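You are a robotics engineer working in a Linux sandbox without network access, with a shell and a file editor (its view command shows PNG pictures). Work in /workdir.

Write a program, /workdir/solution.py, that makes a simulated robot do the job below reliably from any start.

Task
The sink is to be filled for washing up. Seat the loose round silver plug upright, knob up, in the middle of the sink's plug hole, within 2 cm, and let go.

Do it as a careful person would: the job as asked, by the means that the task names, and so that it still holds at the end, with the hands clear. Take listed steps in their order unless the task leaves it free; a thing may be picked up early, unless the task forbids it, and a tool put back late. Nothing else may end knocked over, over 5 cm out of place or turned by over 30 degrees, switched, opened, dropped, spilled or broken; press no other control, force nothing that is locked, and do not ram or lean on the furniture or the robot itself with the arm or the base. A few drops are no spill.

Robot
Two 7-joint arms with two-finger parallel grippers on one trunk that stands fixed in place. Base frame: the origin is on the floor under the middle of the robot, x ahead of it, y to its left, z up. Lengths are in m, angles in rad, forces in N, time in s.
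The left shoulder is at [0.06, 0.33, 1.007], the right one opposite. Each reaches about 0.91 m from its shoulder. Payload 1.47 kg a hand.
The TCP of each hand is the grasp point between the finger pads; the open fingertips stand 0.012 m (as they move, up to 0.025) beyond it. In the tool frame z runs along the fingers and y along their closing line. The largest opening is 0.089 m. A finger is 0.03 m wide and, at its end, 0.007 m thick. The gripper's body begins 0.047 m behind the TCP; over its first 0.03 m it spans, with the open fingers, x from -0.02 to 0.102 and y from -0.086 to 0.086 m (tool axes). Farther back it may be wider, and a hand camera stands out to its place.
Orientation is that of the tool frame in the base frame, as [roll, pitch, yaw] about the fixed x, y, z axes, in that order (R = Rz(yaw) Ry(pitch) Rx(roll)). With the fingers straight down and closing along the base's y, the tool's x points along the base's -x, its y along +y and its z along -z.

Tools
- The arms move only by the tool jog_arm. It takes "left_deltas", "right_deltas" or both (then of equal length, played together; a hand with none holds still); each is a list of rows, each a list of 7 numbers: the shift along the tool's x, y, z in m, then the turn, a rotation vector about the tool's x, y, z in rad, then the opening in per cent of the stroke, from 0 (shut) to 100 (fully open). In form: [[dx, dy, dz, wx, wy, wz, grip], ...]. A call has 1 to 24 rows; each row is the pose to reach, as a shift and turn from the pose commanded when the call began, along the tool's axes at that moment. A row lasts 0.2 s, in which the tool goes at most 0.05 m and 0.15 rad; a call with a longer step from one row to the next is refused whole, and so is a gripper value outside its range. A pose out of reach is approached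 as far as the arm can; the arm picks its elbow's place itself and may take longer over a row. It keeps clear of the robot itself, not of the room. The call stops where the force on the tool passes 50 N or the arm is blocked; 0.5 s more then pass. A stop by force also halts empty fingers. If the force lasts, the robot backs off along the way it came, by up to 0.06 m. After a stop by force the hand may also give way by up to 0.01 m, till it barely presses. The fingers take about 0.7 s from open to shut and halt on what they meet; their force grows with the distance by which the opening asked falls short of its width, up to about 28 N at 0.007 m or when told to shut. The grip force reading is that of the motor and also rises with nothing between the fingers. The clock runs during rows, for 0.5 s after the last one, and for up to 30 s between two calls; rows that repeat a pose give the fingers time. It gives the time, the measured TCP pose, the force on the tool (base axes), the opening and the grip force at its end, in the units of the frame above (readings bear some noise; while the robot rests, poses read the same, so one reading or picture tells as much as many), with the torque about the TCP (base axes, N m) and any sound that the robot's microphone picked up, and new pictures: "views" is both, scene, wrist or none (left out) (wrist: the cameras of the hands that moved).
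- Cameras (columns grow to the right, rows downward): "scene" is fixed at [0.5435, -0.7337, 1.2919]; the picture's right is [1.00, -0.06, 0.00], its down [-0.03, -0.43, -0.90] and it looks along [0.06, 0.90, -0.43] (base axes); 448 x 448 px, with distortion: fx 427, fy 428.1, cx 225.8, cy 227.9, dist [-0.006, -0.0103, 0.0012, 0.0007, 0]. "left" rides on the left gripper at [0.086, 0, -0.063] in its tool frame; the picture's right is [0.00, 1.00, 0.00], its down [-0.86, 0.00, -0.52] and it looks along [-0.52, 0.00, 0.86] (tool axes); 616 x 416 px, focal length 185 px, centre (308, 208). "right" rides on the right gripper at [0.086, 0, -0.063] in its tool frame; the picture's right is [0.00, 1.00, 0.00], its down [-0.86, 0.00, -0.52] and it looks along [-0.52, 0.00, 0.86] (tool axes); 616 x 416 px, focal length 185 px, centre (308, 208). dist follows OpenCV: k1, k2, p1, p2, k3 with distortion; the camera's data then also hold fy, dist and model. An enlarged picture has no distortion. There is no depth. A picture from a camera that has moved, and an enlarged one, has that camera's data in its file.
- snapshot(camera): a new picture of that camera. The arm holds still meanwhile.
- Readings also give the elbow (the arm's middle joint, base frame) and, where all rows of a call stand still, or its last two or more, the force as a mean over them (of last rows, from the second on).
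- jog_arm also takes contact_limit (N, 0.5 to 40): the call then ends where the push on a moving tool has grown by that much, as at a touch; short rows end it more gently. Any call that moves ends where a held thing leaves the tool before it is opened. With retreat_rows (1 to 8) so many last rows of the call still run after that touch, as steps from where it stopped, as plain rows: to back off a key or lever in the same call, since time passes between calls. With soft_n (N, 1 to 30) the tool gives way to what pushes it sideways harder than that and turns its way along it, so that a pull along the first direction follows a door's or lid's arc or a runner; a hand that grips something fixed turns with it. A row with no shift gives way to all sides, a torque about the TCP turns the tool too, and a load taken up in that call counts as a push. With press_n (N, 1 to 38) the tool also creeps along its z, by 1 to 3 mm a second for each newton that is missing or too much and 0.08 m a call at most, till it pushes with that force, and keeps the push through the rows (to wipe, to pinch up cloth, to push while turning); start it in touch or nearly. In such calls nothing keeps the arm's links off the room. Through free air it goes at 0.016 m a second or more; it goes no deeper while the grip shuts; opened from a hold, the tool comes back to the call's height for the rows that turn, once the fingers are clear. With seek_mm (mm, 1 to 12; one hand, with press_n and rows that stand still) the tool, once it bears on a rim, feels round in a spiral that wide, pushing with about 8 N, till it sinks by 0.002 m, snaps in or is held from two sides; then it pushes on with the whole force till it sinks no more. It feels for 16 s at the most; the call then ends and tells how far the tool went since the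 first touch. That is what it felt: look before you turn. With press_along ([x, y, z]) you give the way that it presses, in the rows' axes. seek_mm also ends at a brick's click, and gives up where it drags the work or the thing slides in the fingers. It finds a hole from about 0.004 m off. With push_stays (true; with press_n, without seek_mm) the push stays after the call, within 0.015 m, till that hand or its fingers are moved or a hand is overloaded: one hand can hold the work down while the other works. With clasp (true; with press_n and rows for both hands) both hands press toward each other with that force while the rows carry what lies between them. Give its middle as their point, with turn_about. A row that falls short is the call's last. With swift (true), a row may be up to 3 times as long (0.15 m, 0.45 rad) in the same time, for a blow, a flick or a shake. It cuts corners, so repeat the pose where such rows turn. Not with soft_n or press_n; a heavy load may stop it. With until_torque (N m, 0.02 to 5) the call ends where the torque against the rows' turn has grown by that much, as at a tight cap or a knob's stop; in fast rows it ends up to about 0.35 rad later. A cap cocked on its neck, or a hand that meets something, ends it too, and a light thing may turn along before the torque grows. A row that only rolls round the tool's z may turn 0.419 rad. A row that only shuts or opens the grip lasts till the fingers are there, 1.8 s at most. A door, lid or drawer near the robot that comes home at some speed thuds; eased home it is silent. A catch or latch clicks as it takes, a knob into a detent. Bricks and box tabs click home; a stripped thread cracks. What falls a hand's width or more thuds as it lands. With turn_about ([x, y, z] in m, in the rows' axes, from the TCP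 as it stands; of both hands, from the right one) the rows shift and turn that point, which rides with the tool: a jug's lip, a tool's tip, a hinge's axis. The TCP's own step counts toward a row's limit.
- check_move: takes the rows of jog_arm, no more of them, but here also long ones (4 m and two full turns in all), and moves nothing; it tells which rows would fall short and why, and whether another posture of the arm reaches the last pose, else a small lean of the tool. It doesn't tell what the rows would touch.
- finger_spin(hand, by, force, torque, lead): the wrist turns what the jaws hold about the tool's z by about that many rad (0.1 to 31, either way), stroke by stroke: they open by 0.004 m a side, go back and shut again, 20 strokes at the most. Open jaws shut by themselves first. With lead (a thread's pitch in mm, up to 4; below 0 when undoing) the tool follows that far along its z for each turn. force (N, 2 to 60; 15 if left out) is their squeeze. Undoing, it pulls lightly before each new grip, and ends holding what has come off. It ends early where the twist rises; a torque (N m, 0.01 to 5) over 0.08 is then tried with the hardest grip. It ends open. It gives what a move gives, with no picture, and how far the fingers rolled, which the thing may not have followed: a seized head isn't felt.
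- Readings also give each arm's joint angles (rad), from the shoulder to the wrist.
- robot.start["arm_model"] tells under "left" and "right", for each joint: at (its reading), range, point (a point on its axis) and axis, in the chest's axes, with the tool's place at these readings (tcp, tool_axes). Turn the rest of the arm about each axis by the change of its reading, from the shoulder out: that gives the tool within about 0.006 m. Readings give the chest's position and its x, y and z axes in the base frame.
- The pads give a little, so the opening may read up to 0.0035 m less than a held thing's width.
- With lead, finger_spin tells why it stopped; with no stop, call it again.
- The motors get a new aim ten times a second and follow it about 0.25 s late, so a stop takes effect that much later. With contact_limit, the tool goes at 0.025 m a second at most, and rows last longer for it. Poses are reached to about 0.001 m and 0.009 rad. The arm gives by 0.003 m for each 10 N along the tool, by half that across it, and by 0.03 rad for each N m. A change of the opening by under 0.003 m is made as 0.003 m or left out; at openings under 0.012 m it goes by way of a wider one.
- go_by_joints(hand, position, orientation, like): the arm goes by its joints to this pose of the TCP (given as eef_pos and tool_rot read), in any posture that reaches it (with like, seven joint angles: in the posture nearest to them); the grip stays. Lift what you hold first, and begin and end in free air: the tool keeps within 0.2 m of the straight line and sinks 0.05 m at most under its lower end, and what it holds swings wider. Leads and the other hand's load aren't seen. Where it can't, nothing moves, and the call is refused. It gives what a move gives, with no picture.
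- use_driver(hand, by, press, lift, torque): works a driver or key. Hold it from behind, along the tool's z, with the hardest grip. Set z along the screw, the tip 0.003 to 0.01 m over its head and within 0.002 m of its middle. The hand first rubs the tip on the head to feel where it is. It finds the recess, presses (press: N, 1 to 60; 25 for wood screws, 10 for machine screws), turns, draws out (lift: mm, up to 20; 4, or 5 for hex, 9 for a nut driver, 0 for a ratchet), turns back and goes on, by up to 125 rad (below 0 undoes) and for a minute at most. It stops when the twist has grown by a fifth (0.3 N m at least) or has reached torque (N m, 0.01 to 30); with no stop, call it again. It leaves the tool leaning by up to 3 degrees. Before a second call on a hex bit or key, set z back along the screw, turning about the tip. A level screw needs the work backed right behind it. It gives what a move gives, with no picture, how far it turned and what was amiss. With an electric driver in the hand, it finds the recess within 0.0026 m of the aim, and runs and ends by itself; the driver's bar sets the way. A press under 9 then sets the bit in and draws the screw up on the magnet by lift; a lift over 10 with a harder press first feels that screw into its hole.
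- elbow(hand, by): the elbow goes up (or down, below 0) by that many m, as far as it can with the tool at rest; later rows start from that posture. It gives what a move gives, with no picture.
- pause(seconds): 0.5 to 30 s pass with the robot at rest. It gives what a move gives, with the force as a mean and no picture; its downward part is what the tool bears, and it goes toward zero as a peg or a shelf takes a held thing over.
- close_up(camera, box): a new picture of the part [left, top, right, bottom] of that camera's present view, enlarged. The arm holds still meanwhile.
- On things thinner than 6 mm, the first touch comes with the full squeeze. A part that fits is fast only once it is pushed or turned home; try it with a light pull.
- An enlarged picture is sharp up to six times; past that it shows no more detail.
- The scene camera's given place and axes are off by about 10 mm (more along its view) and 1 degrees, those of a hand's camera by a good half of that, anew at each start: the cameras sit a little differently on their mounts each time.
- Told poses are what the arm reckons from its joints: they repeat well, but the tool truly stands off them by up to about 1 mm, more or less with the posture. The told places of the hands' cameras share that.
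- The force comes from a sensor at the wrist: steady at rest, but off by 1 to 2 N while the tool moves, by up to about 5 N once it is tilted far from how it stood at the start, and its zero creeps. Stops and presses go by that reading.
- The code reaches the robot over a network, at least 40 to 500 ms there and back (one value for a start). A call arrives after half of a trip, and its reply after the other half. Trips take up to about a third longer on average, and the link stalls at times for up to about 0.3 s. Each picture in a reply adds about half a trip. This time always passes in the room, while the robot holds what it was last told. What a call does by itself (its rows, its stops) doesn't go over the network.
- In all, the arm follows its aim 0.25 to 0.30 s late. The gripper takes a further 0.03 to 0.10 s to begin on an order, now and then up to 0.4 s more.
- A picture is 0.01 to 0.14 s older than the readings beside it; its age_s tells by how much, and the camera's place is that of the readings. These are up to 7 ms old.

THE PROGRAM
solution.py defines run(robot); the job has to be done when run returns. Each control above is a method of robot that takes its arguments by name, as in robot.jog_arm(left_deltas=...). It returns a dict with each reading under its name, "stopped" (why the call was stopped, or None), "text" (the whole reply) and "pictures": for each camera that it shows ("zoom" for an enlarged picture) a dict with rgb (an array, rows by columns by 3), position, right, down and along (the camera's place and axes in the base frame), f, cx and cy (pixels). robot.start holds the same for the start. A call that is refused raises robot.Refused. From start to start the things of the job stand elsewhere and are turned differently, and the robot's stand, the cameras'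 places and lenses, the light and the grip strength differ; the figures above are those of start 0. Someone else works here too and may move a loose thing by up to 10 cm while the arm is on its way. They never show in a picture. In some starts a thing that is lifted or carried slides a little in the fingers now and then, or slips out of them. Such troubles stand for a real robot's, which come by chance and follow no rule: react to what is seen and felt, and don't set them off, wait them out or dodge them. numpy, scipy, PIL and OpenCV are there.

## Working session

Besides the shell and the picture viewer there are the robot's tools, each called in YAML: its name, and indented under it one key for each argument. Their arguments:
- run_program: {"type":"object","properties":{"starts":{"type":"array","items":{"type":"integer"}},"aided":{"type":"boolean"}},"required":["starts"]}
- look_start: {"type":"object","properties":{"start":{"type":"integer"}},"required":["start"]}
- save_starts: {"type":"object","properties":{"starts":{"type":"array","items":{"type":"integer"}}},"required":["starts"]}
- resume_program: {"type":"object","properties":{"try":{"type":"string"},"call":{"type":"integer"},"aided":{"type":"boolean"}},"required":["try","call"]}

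Start 0 reads:
t: 0.0
left_eef_pos: [0.4726, 0.6397, 1.1355]
left_tool_rot: [-3.14, 0.0, 3.14]
left_ft_force: [0.0, 0.0, 0.0]
left_ft_torque: [0.0, 0.0, 0.0]
left_width: 0.0888
left_grip_force: 0.1
left_joint angles: [-0.386, 0.18, -0.304, 1.344, 0.054, 1.625, 2.459]
left_elbow: [0.1481, 0.3832, 1.2862]
right_eef_pos: [0.3436, -0.1878, 1.1177]
right_tool_rot: [3.141, 0.0, 3.141]
right_ft_force: [0.0, 0.0, 0.0]
right_ft_torque: [0.0, 0.0, 0.0]
right_width: 0.0888
right_grip_force: 0.1
right_joint angles: [1.189, -0.623, -0.48, 2.084, -0.274, 1.623, -2.367]
right_elbow: [0.0331, -0.4629, 1.2719]
chest position: [0.0, 0.0, 1.0071]
chest axes: [[1.0, 0.0, 0.0], [0.0, 1.0, 0.0], [0.0, 0.0, 1.0]]
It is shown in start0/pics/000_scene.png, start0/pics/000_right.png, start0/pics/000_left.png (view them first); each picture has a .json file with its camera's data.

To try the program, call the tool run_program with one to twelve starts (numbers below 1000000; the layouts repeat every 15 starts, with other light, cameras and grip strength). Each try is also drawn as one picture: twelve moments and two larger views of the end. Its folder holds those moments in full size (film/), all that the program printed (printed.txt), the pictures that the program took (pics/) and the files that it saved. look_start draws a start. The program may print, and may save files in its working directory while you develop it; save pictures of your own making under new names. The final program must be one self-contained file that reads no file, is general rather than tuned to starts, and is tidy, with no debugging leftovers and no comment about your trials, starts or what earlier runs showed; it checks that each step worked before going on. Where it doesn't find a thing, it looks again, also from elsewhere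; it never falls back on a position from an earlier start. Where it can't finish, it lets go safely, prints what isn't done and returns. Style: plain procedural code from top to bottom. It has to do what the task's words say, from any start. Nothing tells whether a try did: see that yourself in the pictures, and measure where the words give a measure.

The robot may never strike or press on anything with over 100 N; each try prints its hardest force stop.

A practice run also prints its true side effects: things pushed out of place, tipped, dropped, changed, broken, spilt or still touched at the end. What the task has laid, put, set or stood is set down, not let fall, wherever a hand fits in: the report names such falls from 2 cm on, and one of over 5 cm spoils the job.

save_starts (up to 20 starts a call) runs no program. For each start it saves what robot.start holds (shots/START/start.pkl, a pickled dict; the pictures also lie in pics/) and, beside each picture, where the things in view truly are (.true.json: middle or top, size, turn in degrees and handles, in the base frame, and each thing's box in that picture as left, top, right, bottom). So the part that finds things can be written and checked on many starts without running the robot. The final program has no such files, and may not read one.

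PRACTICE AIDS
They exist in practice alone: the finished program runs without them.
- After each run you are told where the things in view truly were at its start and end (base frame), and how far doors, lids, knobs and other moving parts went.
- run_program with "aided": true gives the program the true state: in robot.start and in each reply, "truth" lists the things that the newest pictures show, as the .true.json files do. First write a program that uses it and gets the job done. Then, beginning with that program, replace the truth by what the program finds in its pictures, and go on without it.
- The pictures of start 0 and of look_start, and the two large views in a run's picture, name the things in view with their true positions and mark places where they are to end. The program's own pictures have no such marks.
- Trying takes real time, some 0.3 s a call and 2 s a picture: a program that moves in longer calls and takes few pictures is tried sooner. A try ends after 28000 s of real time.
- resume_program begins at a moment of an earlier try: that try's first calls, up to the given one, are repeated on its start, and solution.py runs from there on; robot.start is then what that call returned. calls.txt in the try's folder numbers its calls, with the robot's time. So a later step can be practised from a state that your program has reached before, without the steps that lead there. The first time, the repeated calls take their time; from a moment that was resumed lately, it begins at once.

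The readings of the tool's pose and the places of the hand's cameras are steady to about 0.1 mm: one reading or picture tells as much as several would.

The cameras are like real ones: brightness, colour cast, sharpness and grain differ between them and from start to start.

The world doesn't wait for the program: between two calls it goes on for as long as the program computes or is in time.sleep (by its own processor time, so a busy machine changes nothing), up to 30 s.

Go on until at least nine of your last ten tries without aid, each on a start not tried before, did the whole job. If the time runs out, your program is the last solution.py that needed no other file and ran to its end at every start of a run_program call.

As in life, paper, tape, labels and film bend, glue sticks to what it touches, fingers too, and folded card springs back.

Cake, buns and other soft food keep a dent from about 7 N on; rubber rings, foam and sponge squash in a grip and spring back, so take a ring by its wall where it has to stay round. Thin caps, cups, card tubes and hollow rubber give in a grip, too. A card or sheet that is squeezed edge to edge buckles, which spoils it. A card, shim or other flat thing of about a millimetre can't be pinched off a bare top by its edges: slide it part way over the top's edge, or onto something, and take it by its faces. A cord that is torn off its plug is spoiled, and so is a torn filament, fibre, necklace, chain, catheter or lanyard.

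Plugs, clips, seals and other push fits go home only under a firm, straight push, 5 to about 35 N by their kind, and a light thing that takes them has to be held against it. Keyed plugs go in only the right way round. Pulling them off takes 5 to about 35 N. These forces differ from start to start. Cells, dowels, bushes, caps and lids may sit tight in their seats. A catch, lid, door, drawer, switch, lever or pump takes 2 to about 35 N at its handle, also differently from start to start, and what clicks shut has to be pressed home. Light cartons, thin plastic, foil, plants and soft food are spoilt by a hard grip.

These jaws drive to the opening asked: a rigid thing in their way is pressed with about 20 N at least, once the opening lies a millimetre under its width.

```bash
cd /workdir; ls -laR . | head -50; cat start0/pics/*.json
```

```text
.:
total 16
drwxr-xr-x  4 agent agent 4096 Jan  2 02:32 .
drwxr-xr-x 22 root  root  4096 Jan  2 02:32 ..
drwxr-xr-x  2 agent agent 4096 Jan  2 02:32 pics
drwxr-xr-x  3 agent agent 4096 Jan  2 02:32 start0

./pics:
total 8
drwxr-xr-x 2 agent agent 4096 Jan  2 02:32 .
drwxr-xr-x 4 agent agent 4096 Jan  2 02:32 ..

./start0:
total 12
drwxr-xr-x 3 agent agent 4096 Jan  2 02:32 .
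drwxr-xr-x 4 agent agent 4096 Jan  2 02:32 ..
drwxr-xr-x 2 agent agent 4096 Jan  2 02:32 pics

./start0/pics:
total 964
drwxr-xr-x 2 agent agent   4096 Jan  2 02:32 .
drwxr-xr-x 3 agent agent   4096 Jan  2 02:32 ..
-rw-r--r-- 1 agent agent    193 Jan  1  1970 000_left.json
-rw-r--r-- 1 agent agent 372627 Jan  1  1970 000_left.png
-rw-r--r-- 1 agent agent    197 Jan  1  1970 000_right.json
-rw-r--r-- 1 agent agent 307883 Jan  1  1970 000_right.png
-rw-r--r-- 1 agent agent    276 Jan  1  1970 000_scene.json
-rw-r--r-- 1 agent agent 279335 Jan  1  1970 000_scene.png
{"position": [0.3861, 0.6414, 1.1978], "right": [0.0008, 1.0, -0.0013], "down": [0.8555, 0.0, 0.5179], "along": [0.5178, -0.0016, -0.8555], "f": 185.1, "cx": 308.0, "cy": 208.0, "age_s": 0.033}{"position": [0.2565, -0.1878, 1.1798], "right": [-0.0002, 1.0, -0.001], "down": [0.8559, 0.0006, 0.5171], "along": [0.5171, -0.0007, -0.8559], "f": 185.1, "cx": 308.0, "cy": 208.0, "age_s": 0.029}{"position": [0.5435, -0.7337, 1.2919], "right": [0.9979, -0.0649, 0.0], "down": [-0.0281, -0.4322, -0.9013], "along": [0.0585, 0.8994, -0.4332], "f": 427.0, "cx": 225.8, "cy": 227.9, "fy": 428.1, "dist": [-0.006, -0.0103, 0.0012, 0.0007, 0], "model": "radial", "age_s": 0.09}
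```

View /workdir/start0/pics/000_scene.png

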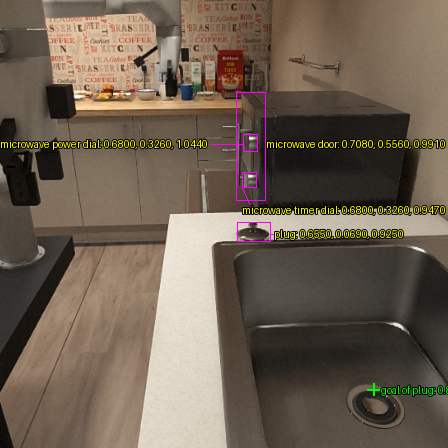

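View /workdir/start0/pics/000_right.png

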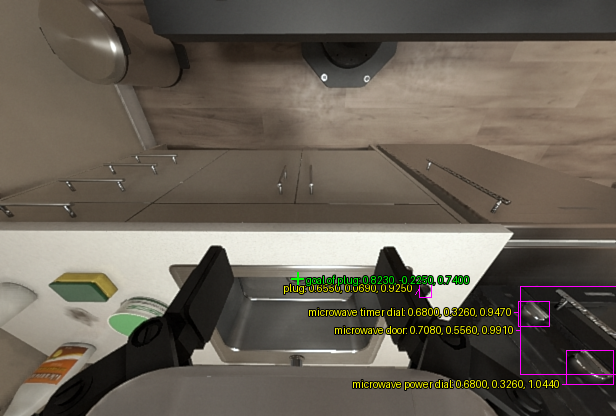

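View /workdir/start0/pics/000_left.png

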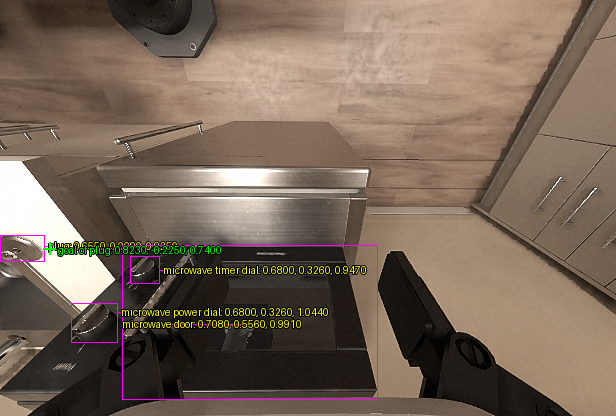

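save_starts:
  starts: [0,1,2,3,4,5,6,7,8,9,10,11,12,13,14]

```text
shots/0: start.pkl, pics/000_scene.true.json, pics/000_right.true.json, pics/000_left.true.json
shots/1: start.pkl, pics/000_scene.true.json, pics/000_right.true.json, pics/000_left.true.json
shots/2: start.pkl, pics/000_scene.true.json, pics/000_right.true.json, pics/000_left.true.json
shots/3: start.pkl, pics/000_scene.true.json, pics/000_right.true.json, pics/000_left.true.json
shots/4: start.pkl, pics/000_scene.true.json, pics/000_right.true.json, pics/000_left.true.json
shots/5: start.pkl, pics/000_scene.true.json, pics/000_right.true.json, pics/000_left.true.json
shots/6: start.pkl, pics/000_scene.true.json, pics/000_right.true.json, pics/000_left.true.json
shots/7: start.pkl, pics/000_scene.true.json, pics/000_right.true.json, pics/000_left.true.json
shots/8: start.pkl, pics/000_scene.true.json, pics/000_right.true.json, pics/000_left.true.json
shots/9: start.pkl, pics/000_scene.true.json, pics/000_right.true.json, pics/000_left.true.json
shots/10: start.pkl, pics/000_scene.true.json, pics/000_right.true.json, pics/000_left.true.json
shots/11: start.pkl, pics/000_scene.true.json, pics/000_right.true.json, pics/000_left.true.json
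shots/12: start.pkl, pics/000_scene.true.json, pics/000_right.true.json, pics/000_left.true.json
shots/13: start.pkl, pics/000_scene.true.json, pics/000_right.true.json, pics/000_left.true.json
shots/14: start.pkl, pics/000_scene.true.json, pics/000_right.true.json, pics/000_left.true.json
```

```bash
cd /workdir; ls -R shots | head -40; for f in shots/0/pics/*.true.json; do echo $f; cat $f; echo; done; nproc; python3 -c "import cv2,scipy,numpy,sys;print(cv2.__version__,scipy.__version__,numpy.__version__,sys.version)"; pip list 2>/dev/null
```

```text
shots:
0
1
10
11
12
13
14
2
3
4
5
6
7
8
9

shots/0:
pics
start.pkl

shots/0/pics:
000_left.json
000_left.png
000_left.true.json
000_right.json
000_right.png
000_right.true.json
000_scene.json
000_scene.png
000_scene.true.json

shots/1:
pics
start.pkl

shots/1/pics:
000_left.json
000_left.png
000_left.true.json
shots/0/pics/000_left.true.json
{"time_s": 0.0, "things": [{"name": "plug", "centre": [0.655, 0.069, 0.925], "size": [0.068, 0.068, 0.027], "yaw": 0.0, "tilt": 3, "foot_top_z": [0.91, 0.94], "handles": [[0.655, 0.07, 0.934]], "box": [0, 235, 44, 261]}, {"name": "kitchen sink plug hole", "top": [0.823, -0.225, 0.74], "size": [0.024, 0.024], "yaw": -90.0}, {"name": "microwave door", "centre": [0.708, 0.556, 0.991], "handles": [[0.656, 0.411, 0.991]], "moves": "turns", "axis": [0.0, 0.0, -1.0], "pivot": [0.694, 0.728, 0.985], "now": 0.0, "shut_open": [0.0, 100.0], "box": [122, 245, 377, 399]}, {"name": "microwave power dial", "centre": [0.68, 0.326, 1.044], "handles": [[0.68, 0.326, 1.044]], "moves": "turns", "axis": [1.0, 0.0, 0.0], "pivot": [0.694, 0.326, 1.044], "now": 180.0, "shut_open": [0.0, 180.0], "box": [71, 303, 117, 342]}, {"name": "microwave timer dial", "centre": [0.68, 0.326, 0.947], "handles": [[0.68, 0.326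, 0.947]], "moves": "turns", "axis": [1.0, 0.0, 0.0], "pivot": [0.694, 0.326, 0.947], "now": -0.0, "shut_open": [0.0, 300.0], "box": [130, 256, 159, 283]}]}
shots/0/pics/000_right.true.json
{"time_s": 0.0, "things": [{"name": "plug", "centre": [0.655, 0.069, 0.925], "size": [0.068, 0.068, 0.027], "yaw": 0.0, "tilt": 3, "foot_top_z": [0.91, 0.94], "handles": [[0.655, 0.07, 0.934]], "box": [419, 283, 431, 297]}, {"name": "kitchen sink plug hole", "top": [0.823, -0.225, 0.74], "size": [0.024, 0.024], "yaw": -90.0}, {"name": "microwave door", "centre": [0.708, 0.556, 0.991], "handles": [[0.656, 0.411, 0.991]], "moves": "turns", "axis": [0.0, 0.0, -1.0], "pivot": [0.694, 0.728, 0.985], "now": 0.0, "shut_open": [0.0, 100.0], "box": [520, 286, 616, 374]}, {"name": "microwave power dial", "centre": [0.68, 0.326, 1.044], "handles": [[0.68, 0.326, 1.044]], "moves": "turns", "axis": [1.0, 0.0, 0.0], "pivot": [0.694, 0.326, 1.044], "now": 180.0, "shut_open": [0.0, 180.0], "box": [566, 350, 613, 384]}, {"name": "microwave timer dial", "centre": [0.68, 0.326, 0.947], "handles": [[0.68, 0.326, 0.947]], "moves": "turns", "axis": [1.0, 0.0, 0.0], "pivot": [0.694, 0.326, 0.947], "now": -0.0, "shut_open": [0.0, 300.0], "box": [518, 301, 549, 326]}]}
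shots/0/pics/000_scene.true.json
{"time_s": 0.0, "things": [{"name": "plug", "centre": [0.655, 0.069, 0.925], "size": [0.068, 0.068, 0.027], "yaw": 0.0, "tilt": 3, "foot_top_z": [0.91, 0.94], "handles": [[0.655, 0.07, 0.934]], "box": [237, 222, 270, 241]}, {"name": "kitchen sink plug hole", "top": [0.823, -0.225, 0.74], "size": [0.024, 0.024], "yaw": -90.0}, {"name": "microwave door", "centre": [0.708, 0.556, 0.991], "handles": [[0.656, 0.411, 0.991]], "moves": "turns", "axis": [0.0, 0.0, -1.0], "pivot": [0.694, 0.728, 0.985], "now": 0.0, "shut_open": [0.0, 100.0], "box": [236, 92, 265, 200]}, {"name": "microwave power dial", "centre": [0.68, 0.326, 1.044], "handles": [[0.68, 0.326, 1.044]], "moves": "turns", "axis": [1.0, 0.0, 0.0], "pivot": [0.694, 0.326, 1.044], "now": 180.0, "shut_open": [0.0, 180.0], "box": [243, 134, 257, 151]}, {"name": "microwave timer dial", "centre": [0.68, 0.326, 0.947], "handles": [[0.68, 0.326, 0.947]], "moves": "turns", "axis": [1.0, 0.0, 0.0], "pivot": [0.694, 0.326, 0.947], "now": -0.0, "shut_open": [0.0, 300.0], "box": [242, 172, 256, 187]}]}
2
4.12.0 1.16.1 2.3.5 3.13.15 (main, Aug  5 2026, 12:25:43) [GCC 15.3.0]
```

```bash
cd /workdir; cat > sheet.py <<'E'
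import pickle,json,numpy as np,cv2
from PIL import Image
for s in range(15):
    st=pickle.load(open(f'shots/{s}/start.pkl','rb'))
    if s==0: print({k:(v if k not in('pictures',) else {c:list(p) for c,p in v.items()}) for k,v in st.items()})
    seen={}
    for c in('scene','left','right'):
        for t in json.load(open(f'shots/{s}/pics/000_{c}.true.json'))['things']:
            seen.setdefault(t['name'],t).setdefault('cams',[]).append(c if 'box' in t else '-')
    print(s,'L',st['left_eef_pos'],st['left_tool_rot'],'R',st['right_eef_pos'],st['right_tool_rot'],'cam',st['pictures']['scene']['position'],st['pictures']['scene']['along'],'chest',st['chest position'] if 'chest position' in st else None)
    for n,t in seen.items():
        if 'microwave' in n and 'door' not in n: continue
        print('    ',n,t.get('centre',t.get('top')),t.get('size'),t.get('yaw'),t.get('tilt'),t.get('foot_top_z'),t.get('handles'),t['cams'])
for c,cols in(('scene',4),('right',3),('left',3)):
    ims=[cv2.imread(f'shots/{s}/pics/000_{c}.png') for s in range(15)]
    for s,i in enumerate(ims): cv2.putText(i,str(s),(5,25),0,0.9,(0,255,255),2)
    while len(ims)%cols: ims.append(ims[0]*0)
    cv2.imwrite(f'sheet_{c}.png',np.vstack([np.hstack(ims[i:i+cols]) for i in range(0,len(ims),cols)]))
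E
python3 sheet.py
```

```text
{'stopped': None, 'text': 't: 0.0\nleft_eef_pos: [0.4726, 0.6397, 1.1355]\nleft_tool_rot: [-3.14, 0.0, 3.14]\nleft_ft_force: [0.0, 0.0, 0.0]\nleft_ft_torque: [0.0, 0.0, 0.0]\nleft_width: 0.0888\nleft_grip_force: 0.1\nleft_joint angles: [-0.386, 0.18, -0.304, 1.344, 0.054, 1.625, 2.459]\nleft_elbow: [0.1481, 0.3832, 1.2862]\nright_eef_pos: [0.3436, -0.1878, 1.1177]\nright_tool_rot: [3.141, 0.0, 3.141]\nright_ft_force: [0.0, 0.0, 0.0]\nright_ft_torque: [0.0, 0.0, 0.0]\nright_width: 0.0888\nright_grip_force: 0.1\nright_joint angles: [1.189, -0.623, -0.48, 2.084, -0.274, 1.623, -2.367]\nright_elbow: [0.0331, -0.4629, 1.2719]\nchest position: [0.0, 0.0, 1.0071]\nchest axes: [[1.0, 0.0, 0.0], [0.0, 1.0, 0.0], [0.0, 0.0, 1.0]]', 't': 0.0, 'left_eef_pos': [0.4726, 0.6397, 1.1355], 'left_tool_rot': [-3.14, 0.0, 3.14], 'left_ft_force': [0.0, 0.0, 0.0], 'left_ft_torque': [0.0, 0.0, 0.0], 'left_width': 0.0888, 'left_grip_force': 0.1, 'left_joint angles': [-0.386, 0.18, -0.304, 1.344, 0.054, 1.625, 2.459], 'left_elbow': [0.1481, 0.3832, 1.2862], 'right_eef_pos': [0.3436, -0.1878, 1.1177], 'right_tool_rot': [3.141, 0.0, 3.141], 'right_ft_force': [0.0, 0.0, 0.0], 'right_ft_torque': [0.0, 0.0, 0.0], 'right_width': 0.0888, 'right_grip_force': 0.1, 'right_joint angles': [1.189, -0.623, -0.48, 2.084, -0.274, 1.623, -2.367], 'right_elbow': [0.0331, -0.4629, 1.2719], 'chest position': [0.0, 0.0, 1.0071], 'chest axes': [[1.0, 0.0, 0.0], [0.0, 1.0, 0.0], [0.0, 0.0, 1.0]], 'pictures': {'scene': ['position', 'right', 'down', 'along', 'f', 'cx', 'cy', 'fy', 'dist', 'model', 'age_s', 'rgb'], 'right': ['position', 'right', 'down', 'along', 'f', 'cx', 'cy', 'age_s', 'rgb'], 'left': ['position', 'right', 'down', 'along', 'f', 'cx', 'cy', 'age_s', 'rgb']}, 'arm_model':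 {'left': {'at': [-0.38519, 0.17959, -0.30334, 1.34478, 0.05463, 1.62543, 2.45969], 'range': [[-3.05433, 3.05433], [-2.02458, 2.05949], [-3.05433, 3.05433], [-0.05236, 3.15905], [-3.05433, 3.05433], [-1.65806, 3.10669], [-3.05433, 3.05433]], 'point': [[0.06, 0.33, 0.0], [0.06, 0.33, 0.0], [0.1085, 0.3497, 0.2883], [0.1483, 0.3827, 0.2793], [0.4134, 0.5922, 0.3752], [0.4134, 0.5922, 0.3752], [0.4725, 0.6399, 0.2782]], 'axis': [[0.0, 0.0, -1.0], [-0.3757, 0.9267, 0.0], [-0.1656, -0.0671, -0.9839], [-0.6309, 0.774, 0.0534], [-0.7758, -0.6286, -0.0543], [-0.6295, 0.777, -0.0011], [-0.0005, 0.001, 1.0]], 'slides': [False, False, False, False, False, False, False], 'tcp': [0.4726, 0.6397, 0.1284], 'tool_axes': [[-1.0, 0.001, -0.0005], [0.001, 1.0, -0.0011], [0.0005, -0.001, -1.0]]}, 'right': {'at': [1.18874, -0.62308, -0.47962, 2.08445, -0.27314, 1.62281, -2.36736], 'range': [[-3.05433, 3.05433], [-2.02458, 2.05949], [-3.05433, 3.05433], [-0.05236, 3.15905], [-3.05433, 3.05433], [-1.65806, 3.10669], [-3.05433, 3.05433]], 'point': [[0.06, -0.33, 0.0], [0.06, -0.33, 0.0], [-0.0038, -0.4886, 0.2379], [0.0328, -0.4626, 0.2651], [0.2892, -0.241, 0.3574], [0.2892, -0.241, 0.3574], [0.3435, -0.1879, 0.2604]], 'axis': [[0.0, 0.0, 1.0], [-0.9279, 0.3729, 0.0], [-0.2176, -0.5414, 0.8121], [-0.6834, 0.6785, 0.2693], [0.7138, 0.6984, 0.0518], [-0.6993, 0.7148, -0.0002], [0.0, -0.0002, -1.0]], 'slides': [False, False, False, False, False, False, False], 'tcp': [0.3435, -0.1879, 0.1106], 'tool_axes': [[-1.0, -0.0003, 0.0], [-0.0003, 1.0, -0.0002], [0.0, -0.0002, -1.0]]}}}
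0 L [0.4726, 0.6397, 1.1355] [-3.14, 0.0, 3.14] R [0.3436, -0.1878, 1.1177] [3.141, 0.0, 3.141] cam [ 0.5435 -0.7337  1.2919] [ 0.0585  0.8994 -0.4332] chest [0.0, 0.0, 1.0071]
     plug [0.655, 0.069, 0.925] [0.068, 0.068, 0.027] 0.0 3 [0.91, 0.94] [[0.655, 0.07, 0.934]] ['scene', 'left', 'right']
     kitchen sink plug hole [0.823, -0.225, 0.74] [0.024, 0.024] -90.0 None None None ['-', '-', '-']
     microwave door [0.708, 0.556, 0.991] None None None None [[0.656, 0.411, 0.991]] ['scene', 'left', 'right']
1 L [0.3836, 0.0814, 1.1678] [3.141, 0.0, -3.14] R [0.3406, -0.1941, 1.1816] [3.14, 0.002, 3.141] cam [ 0.5267 -0.8865  1.2173] [ 0.1453  0.9402 -0.3082] chest [0.0003, -0.0001, 1.007]
     plug [0.655, 0.019, 0.925] [0.068, 0.068, 0.027] 0.0 3 [0.91, 0.94] [[0.655, 0.02, 0.934]] ['scene', 'left', 'right']
     kitchen sink plug hole [0.823, -0.275, 0.74] [0.024, 0.024] -90.0 None None None ['-', '-', '-']
2 L [0.377, 0.1082, 1.1667] [3.14, 0.0, 3.142] R [0.3298, -0.211, 1.1349] [3.141, 0.0, -3.141] cam [ 0.7302 -0.8168  1.271 ] [-0.2081  0.8946 -0.3955] chest [0.0, 0.0001, 1.0071]
     plug [0.655, 0.069, 0.925] [0.068, 0.068, 0.027] 0.0 3 [0.91, 0.94] [[0.655, 0.07, 0.934]] ['scene', 'left', '-']
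     kitchen sink plug hole [0.823, -0.225, 0.74] [0.024, 0.024] -90.0 None None None ['-', '-', '-']
3 L [0.3954, 0.5487, 1.1204] [-3.141, 0.0, -3.141] R [0.3414, -0.1919, 1.1317] [-3.142, 0.0, -3.142] cam [ 0.7775 -0.7779  1.2648] [-0.263   0.8634 -0.4307] chest [0.0001, -0.0, 1.0071]
     plug [0.655, 0.019, 0.925] [0.068, 0.068, 0.027] 0.0 3 [0.91, 0.94] [[0.655, 0.02, 0.934]] ['scene', 'left', 'right']
     kitchen sink plug hole [0.823, -0.275, 0.74] [0.024, 0.024] -90.0 None None None ['-', '-', '-']
     microwave door [0.708, 0.506, 0.991] None None None None [[0.656, 0.361, 0.991]] ['scene', 'left', 'right']
4 L [0.3861, 0.0678, 1.2109] [3.141, 0.0, -3.14] R [0.3373, -0.1994, 1.1762] [3.142, 0.0, 3.14] cam [ 0.7926 -0.8636  1.225 ] [-0.2673  0.8979 -0.3498] chest [0.0001, -0.0002, 1.0071]
     plug [0.655, 0.019, 0.925] [0.068, 0.068, 0.027] 0.0 3 [0.91, 0.94] [[0.655, 0.02, 0.934]] ['scene', 'left', 'right']
     kitchen sink plug hole [0.823, -0.275, 0.74] [0.024, 0.024] -90.0 None None None ['-', '-', '-']
5 L [0.4706, 0.643, 1.1472] [3.142, 0.0, -3.142] R [0.3365, -0.2007, 1.1839] [3.141, 0.0, 3.141] cam [ 1.0165 -1.0055  1.4251] [-0.3958  0.8072 -0.4379] chest [-0.0001, -0.0001, 1.007]
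     plug [0.705, 0.069, 0.925] [0.068, 0.068, 0.027] 0.0 3 [0.91, 0.94] [[0.705, 0.07, 0.934]] ['scene', 'left', '-']
     kitchen sink plug hole [0.873, -0.225, 0.74] [0.024, 0.024] -90.0 None None None ['-', '-', '-']
     microwave door [0.758, 0.556, 0.991] None None None None [[0.706, 0.411, 0.991]] ['scene', 'left', 'right']
6 L [0.3764, 0.1083, 1.1968] [3.141, -0.002, 3.14] R [0.3386, -0.1971, 1.2178] [-3.14, 0.0, 3.141] cam [ 0.379  -0.8202  1.2088] [ 0.308   0.9089 -0.2811] chest [0.0, -0.0001, 1.0069]
     plug [0.655, 0.069, 0.925] [0.068, 0.068, 0.027] 0.0 3 [0.91, 0.94] [[0.655, 0.07, 0.934]] ['scene', 'left', 'right']
     kitchen sink plug hole [0.823, -0.225, 0.74] [0.024, 0.024] -90.0 None None None ['-', '-', '-']
7 L [0.3804, 0.5707, 1.1187] [3.141, 0.0, 3.142] R [0.357, -0.1616, 1.1373] [3.14, 0.0, 3.14] cam [ 0.7092 -0.7006  1.3693] [-0.1696  0.8234 -0.5416] chest [-0.0001, -0.0002, 1.0069]
     plug [0.655, 0.069, 0.925] [0.068, 0.068, 0.027] 0.0 3 [0.91, 0.94] [[0.655, 0.07, 0.934]] ['scene', 'left', '-']
     kitchen sink plug hole [0.823, -0.225, 0.74] [0.024, 0.024] -90.0 None None None ['-', '-', '-']
     microwave door [0.708, 0.556, 0.991] None None None None [[0.656, 0.411, 0.991]] ['scene', 'left', 'right']
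8 L [0.3651, 0.1431, 1.1192] [3.14, 0.0, -3.14] R [0.3512, -0.1731, 1.1669] [3.142, 0.0, -3.141] cam [ 0.7299 -0.8161  1.2907] [-0.151   0.8981 -0.4131] chest [-0.0001, 0.0001, 1.007]
     plug [0.705, 0.069, 0.925] [0.068, 0.068, 0.027] 0.0 3 [0.91, 0.94] [[0.705, 0.07, 0.934]] ['scene', 'left', '-']
     kitchen sink plug hole [0.873, -0.225, 0.74] [0.024, 0.024] -90.0 None None None ['-', '-', '-']
9 L [0.4724, 0.64, 1.145] [-3.14, 0.0, -3.141] R [0.3297, -0.2111, 1.1517] [-3.141, 0.0, -3.142] cam [ 0.3564 -0.6904  1.3468] [ 0.4748  0.7619 -0.4405] chest [0.0, 0.0001, 1.0071]
     plug [0.655, 0.069, 0.925] [0.068, 0.068, 0.027] 0.0 3 [0.91, 0.94] [[0.655, 0.07, 0.934]] ['scene', 'left', 'right']
     kitchen sink plug hole [0.823, -0.225, 0.74] [0.024, 0.024] -90.0 None None None ['-', '-', '-']
     microwave door [0.708, 0.556, 0.991] None None None None [[0.656, 0.411, 0.991]] ['scene', 'left', 'right']
10 L [0.3786, 0.0991, 1.1311] [3.14, 0.0, 3.141] R [0.3426, -0.1894, 1.146] [-3.141, 0.0, 3.142] cam [ 0.844  -0.8472  1.1952] [-0.3291  0.8871 -0.3237] chest [0.0001, -0.0, 1.007]
     plug [0.655, 0.019, 0.925] [0.068, 0.068, 0.027] 0.0 3 [0.91, 0.94] [[0.655, 0.02, 0.934]] ['scene', 'left', 'right']
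     kitchen sink plug hole [0.823, -0.275, 0.74] [0.024, 0.024] -90.0 None None None ['-', '-', '-']
11 L [0.4726, 0.64, 1.1365] [-3.141, 0.0, 3.141] R [0.3395, -0.1945, 1.1794] [3.14, -0.002, -3.142] cam [ 0.7926 -0.7204  1.2686] [-0.3105  0.8424 -0.4404] chest [-0.0, -0.0, 1.0069]
     plug [0.655, 0.069, 0.925] [0.068, 0.068, 0.027] 0.0 3 [0.91, 0.94] [[0.655, 0.07, 0.934]] ['scene', 'left', 'right']
     kitchen sink plug hole [0.823, -0.225, 0.74] [0.024, 0.024] -90.0 None None None ['-', '-', '-']
     microwave door [0.708, 0.556, 0.991] None None None None [[0.656, 0.411, 0.991]] ['scene', 'left', 'right']
12 L [0.3674, 0.1353, 1.1423] [-3.141, 0.0, 3.141] R [0.3528, -0.1686, 1.217] [3.141, 0.0, -3.14] cam [ 0.3927 -0.8011  1.2357] [ 0.2965  0.9013 -0.3158] chest [0.0001, -0.0001, 1.0069]
     plug [0.655, 0.069, 0.925] [0.068, 0.068, 0.027] 0.0 3 [0.91, 0.94] [[0.655, 0.07, 0.934]] ['scene', 'left', 'right']
     kitchen sink plug hole [0.823, -0.225, 0.74] [0.024, 0.024] -90.0 None None None ['-', '-', '-']
13 L [0.3799, 0.5708, 1.1139] [3.141, 0.0, -3.14] R [0.3377, -0.1984, 1.1822] [-3.142, 0.0, -3.141] cam [ 0.8651 -0.7056  1.2707] [-0.4099  0.7962 -0.4451] chest [0.0, 0.0, 1.007]
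     plug [0.655, 0.069, 0.925] [0.068, 0.068, 0.027] 0.0 3 [0.91, 0.94] [[0.655, 0.07, 0.934]] ['scene', 'left', 'right']
     kitchen sink plug hole [0.823, -0.225, 0.74] [0.024, 0.024] -90.0 None None None ['-', '-', '-']
     microwave door [0.708, 0.556, 0.991] None None None None [[0.656, 0.411, 0.991]] ['scene', 'left', 'right']
14 L [0.38, 0.5707, 1.1247] [3.141, 0.0, -3.141] R [0.3295, -0.2112, 1.1656] [3.14, 0.0, -3.14] cam [ 0.9174 -0.714   1.1733] [-0.4878  0.8076 -0.3313] chest [-0.0003, 0.0001, 1.0071]
     plug [0.655, 0.069, 0.925] [0.068, 0.068, 0.027] 0.0 3 [0.91, 0.94] [[0.655, 0.07, 0.934]] ['scene', 'left', '-']
     kitchen sink plug hole [0.823, -0.225, 0.74] [0.024, 0.024] -90.0 None None None ['-', '-', '-']
     microwave door [0.708, 0.556, 0.991] None None None None [[0.656, 0.411, 0.991]] ['scene', 'left', 'right']
```

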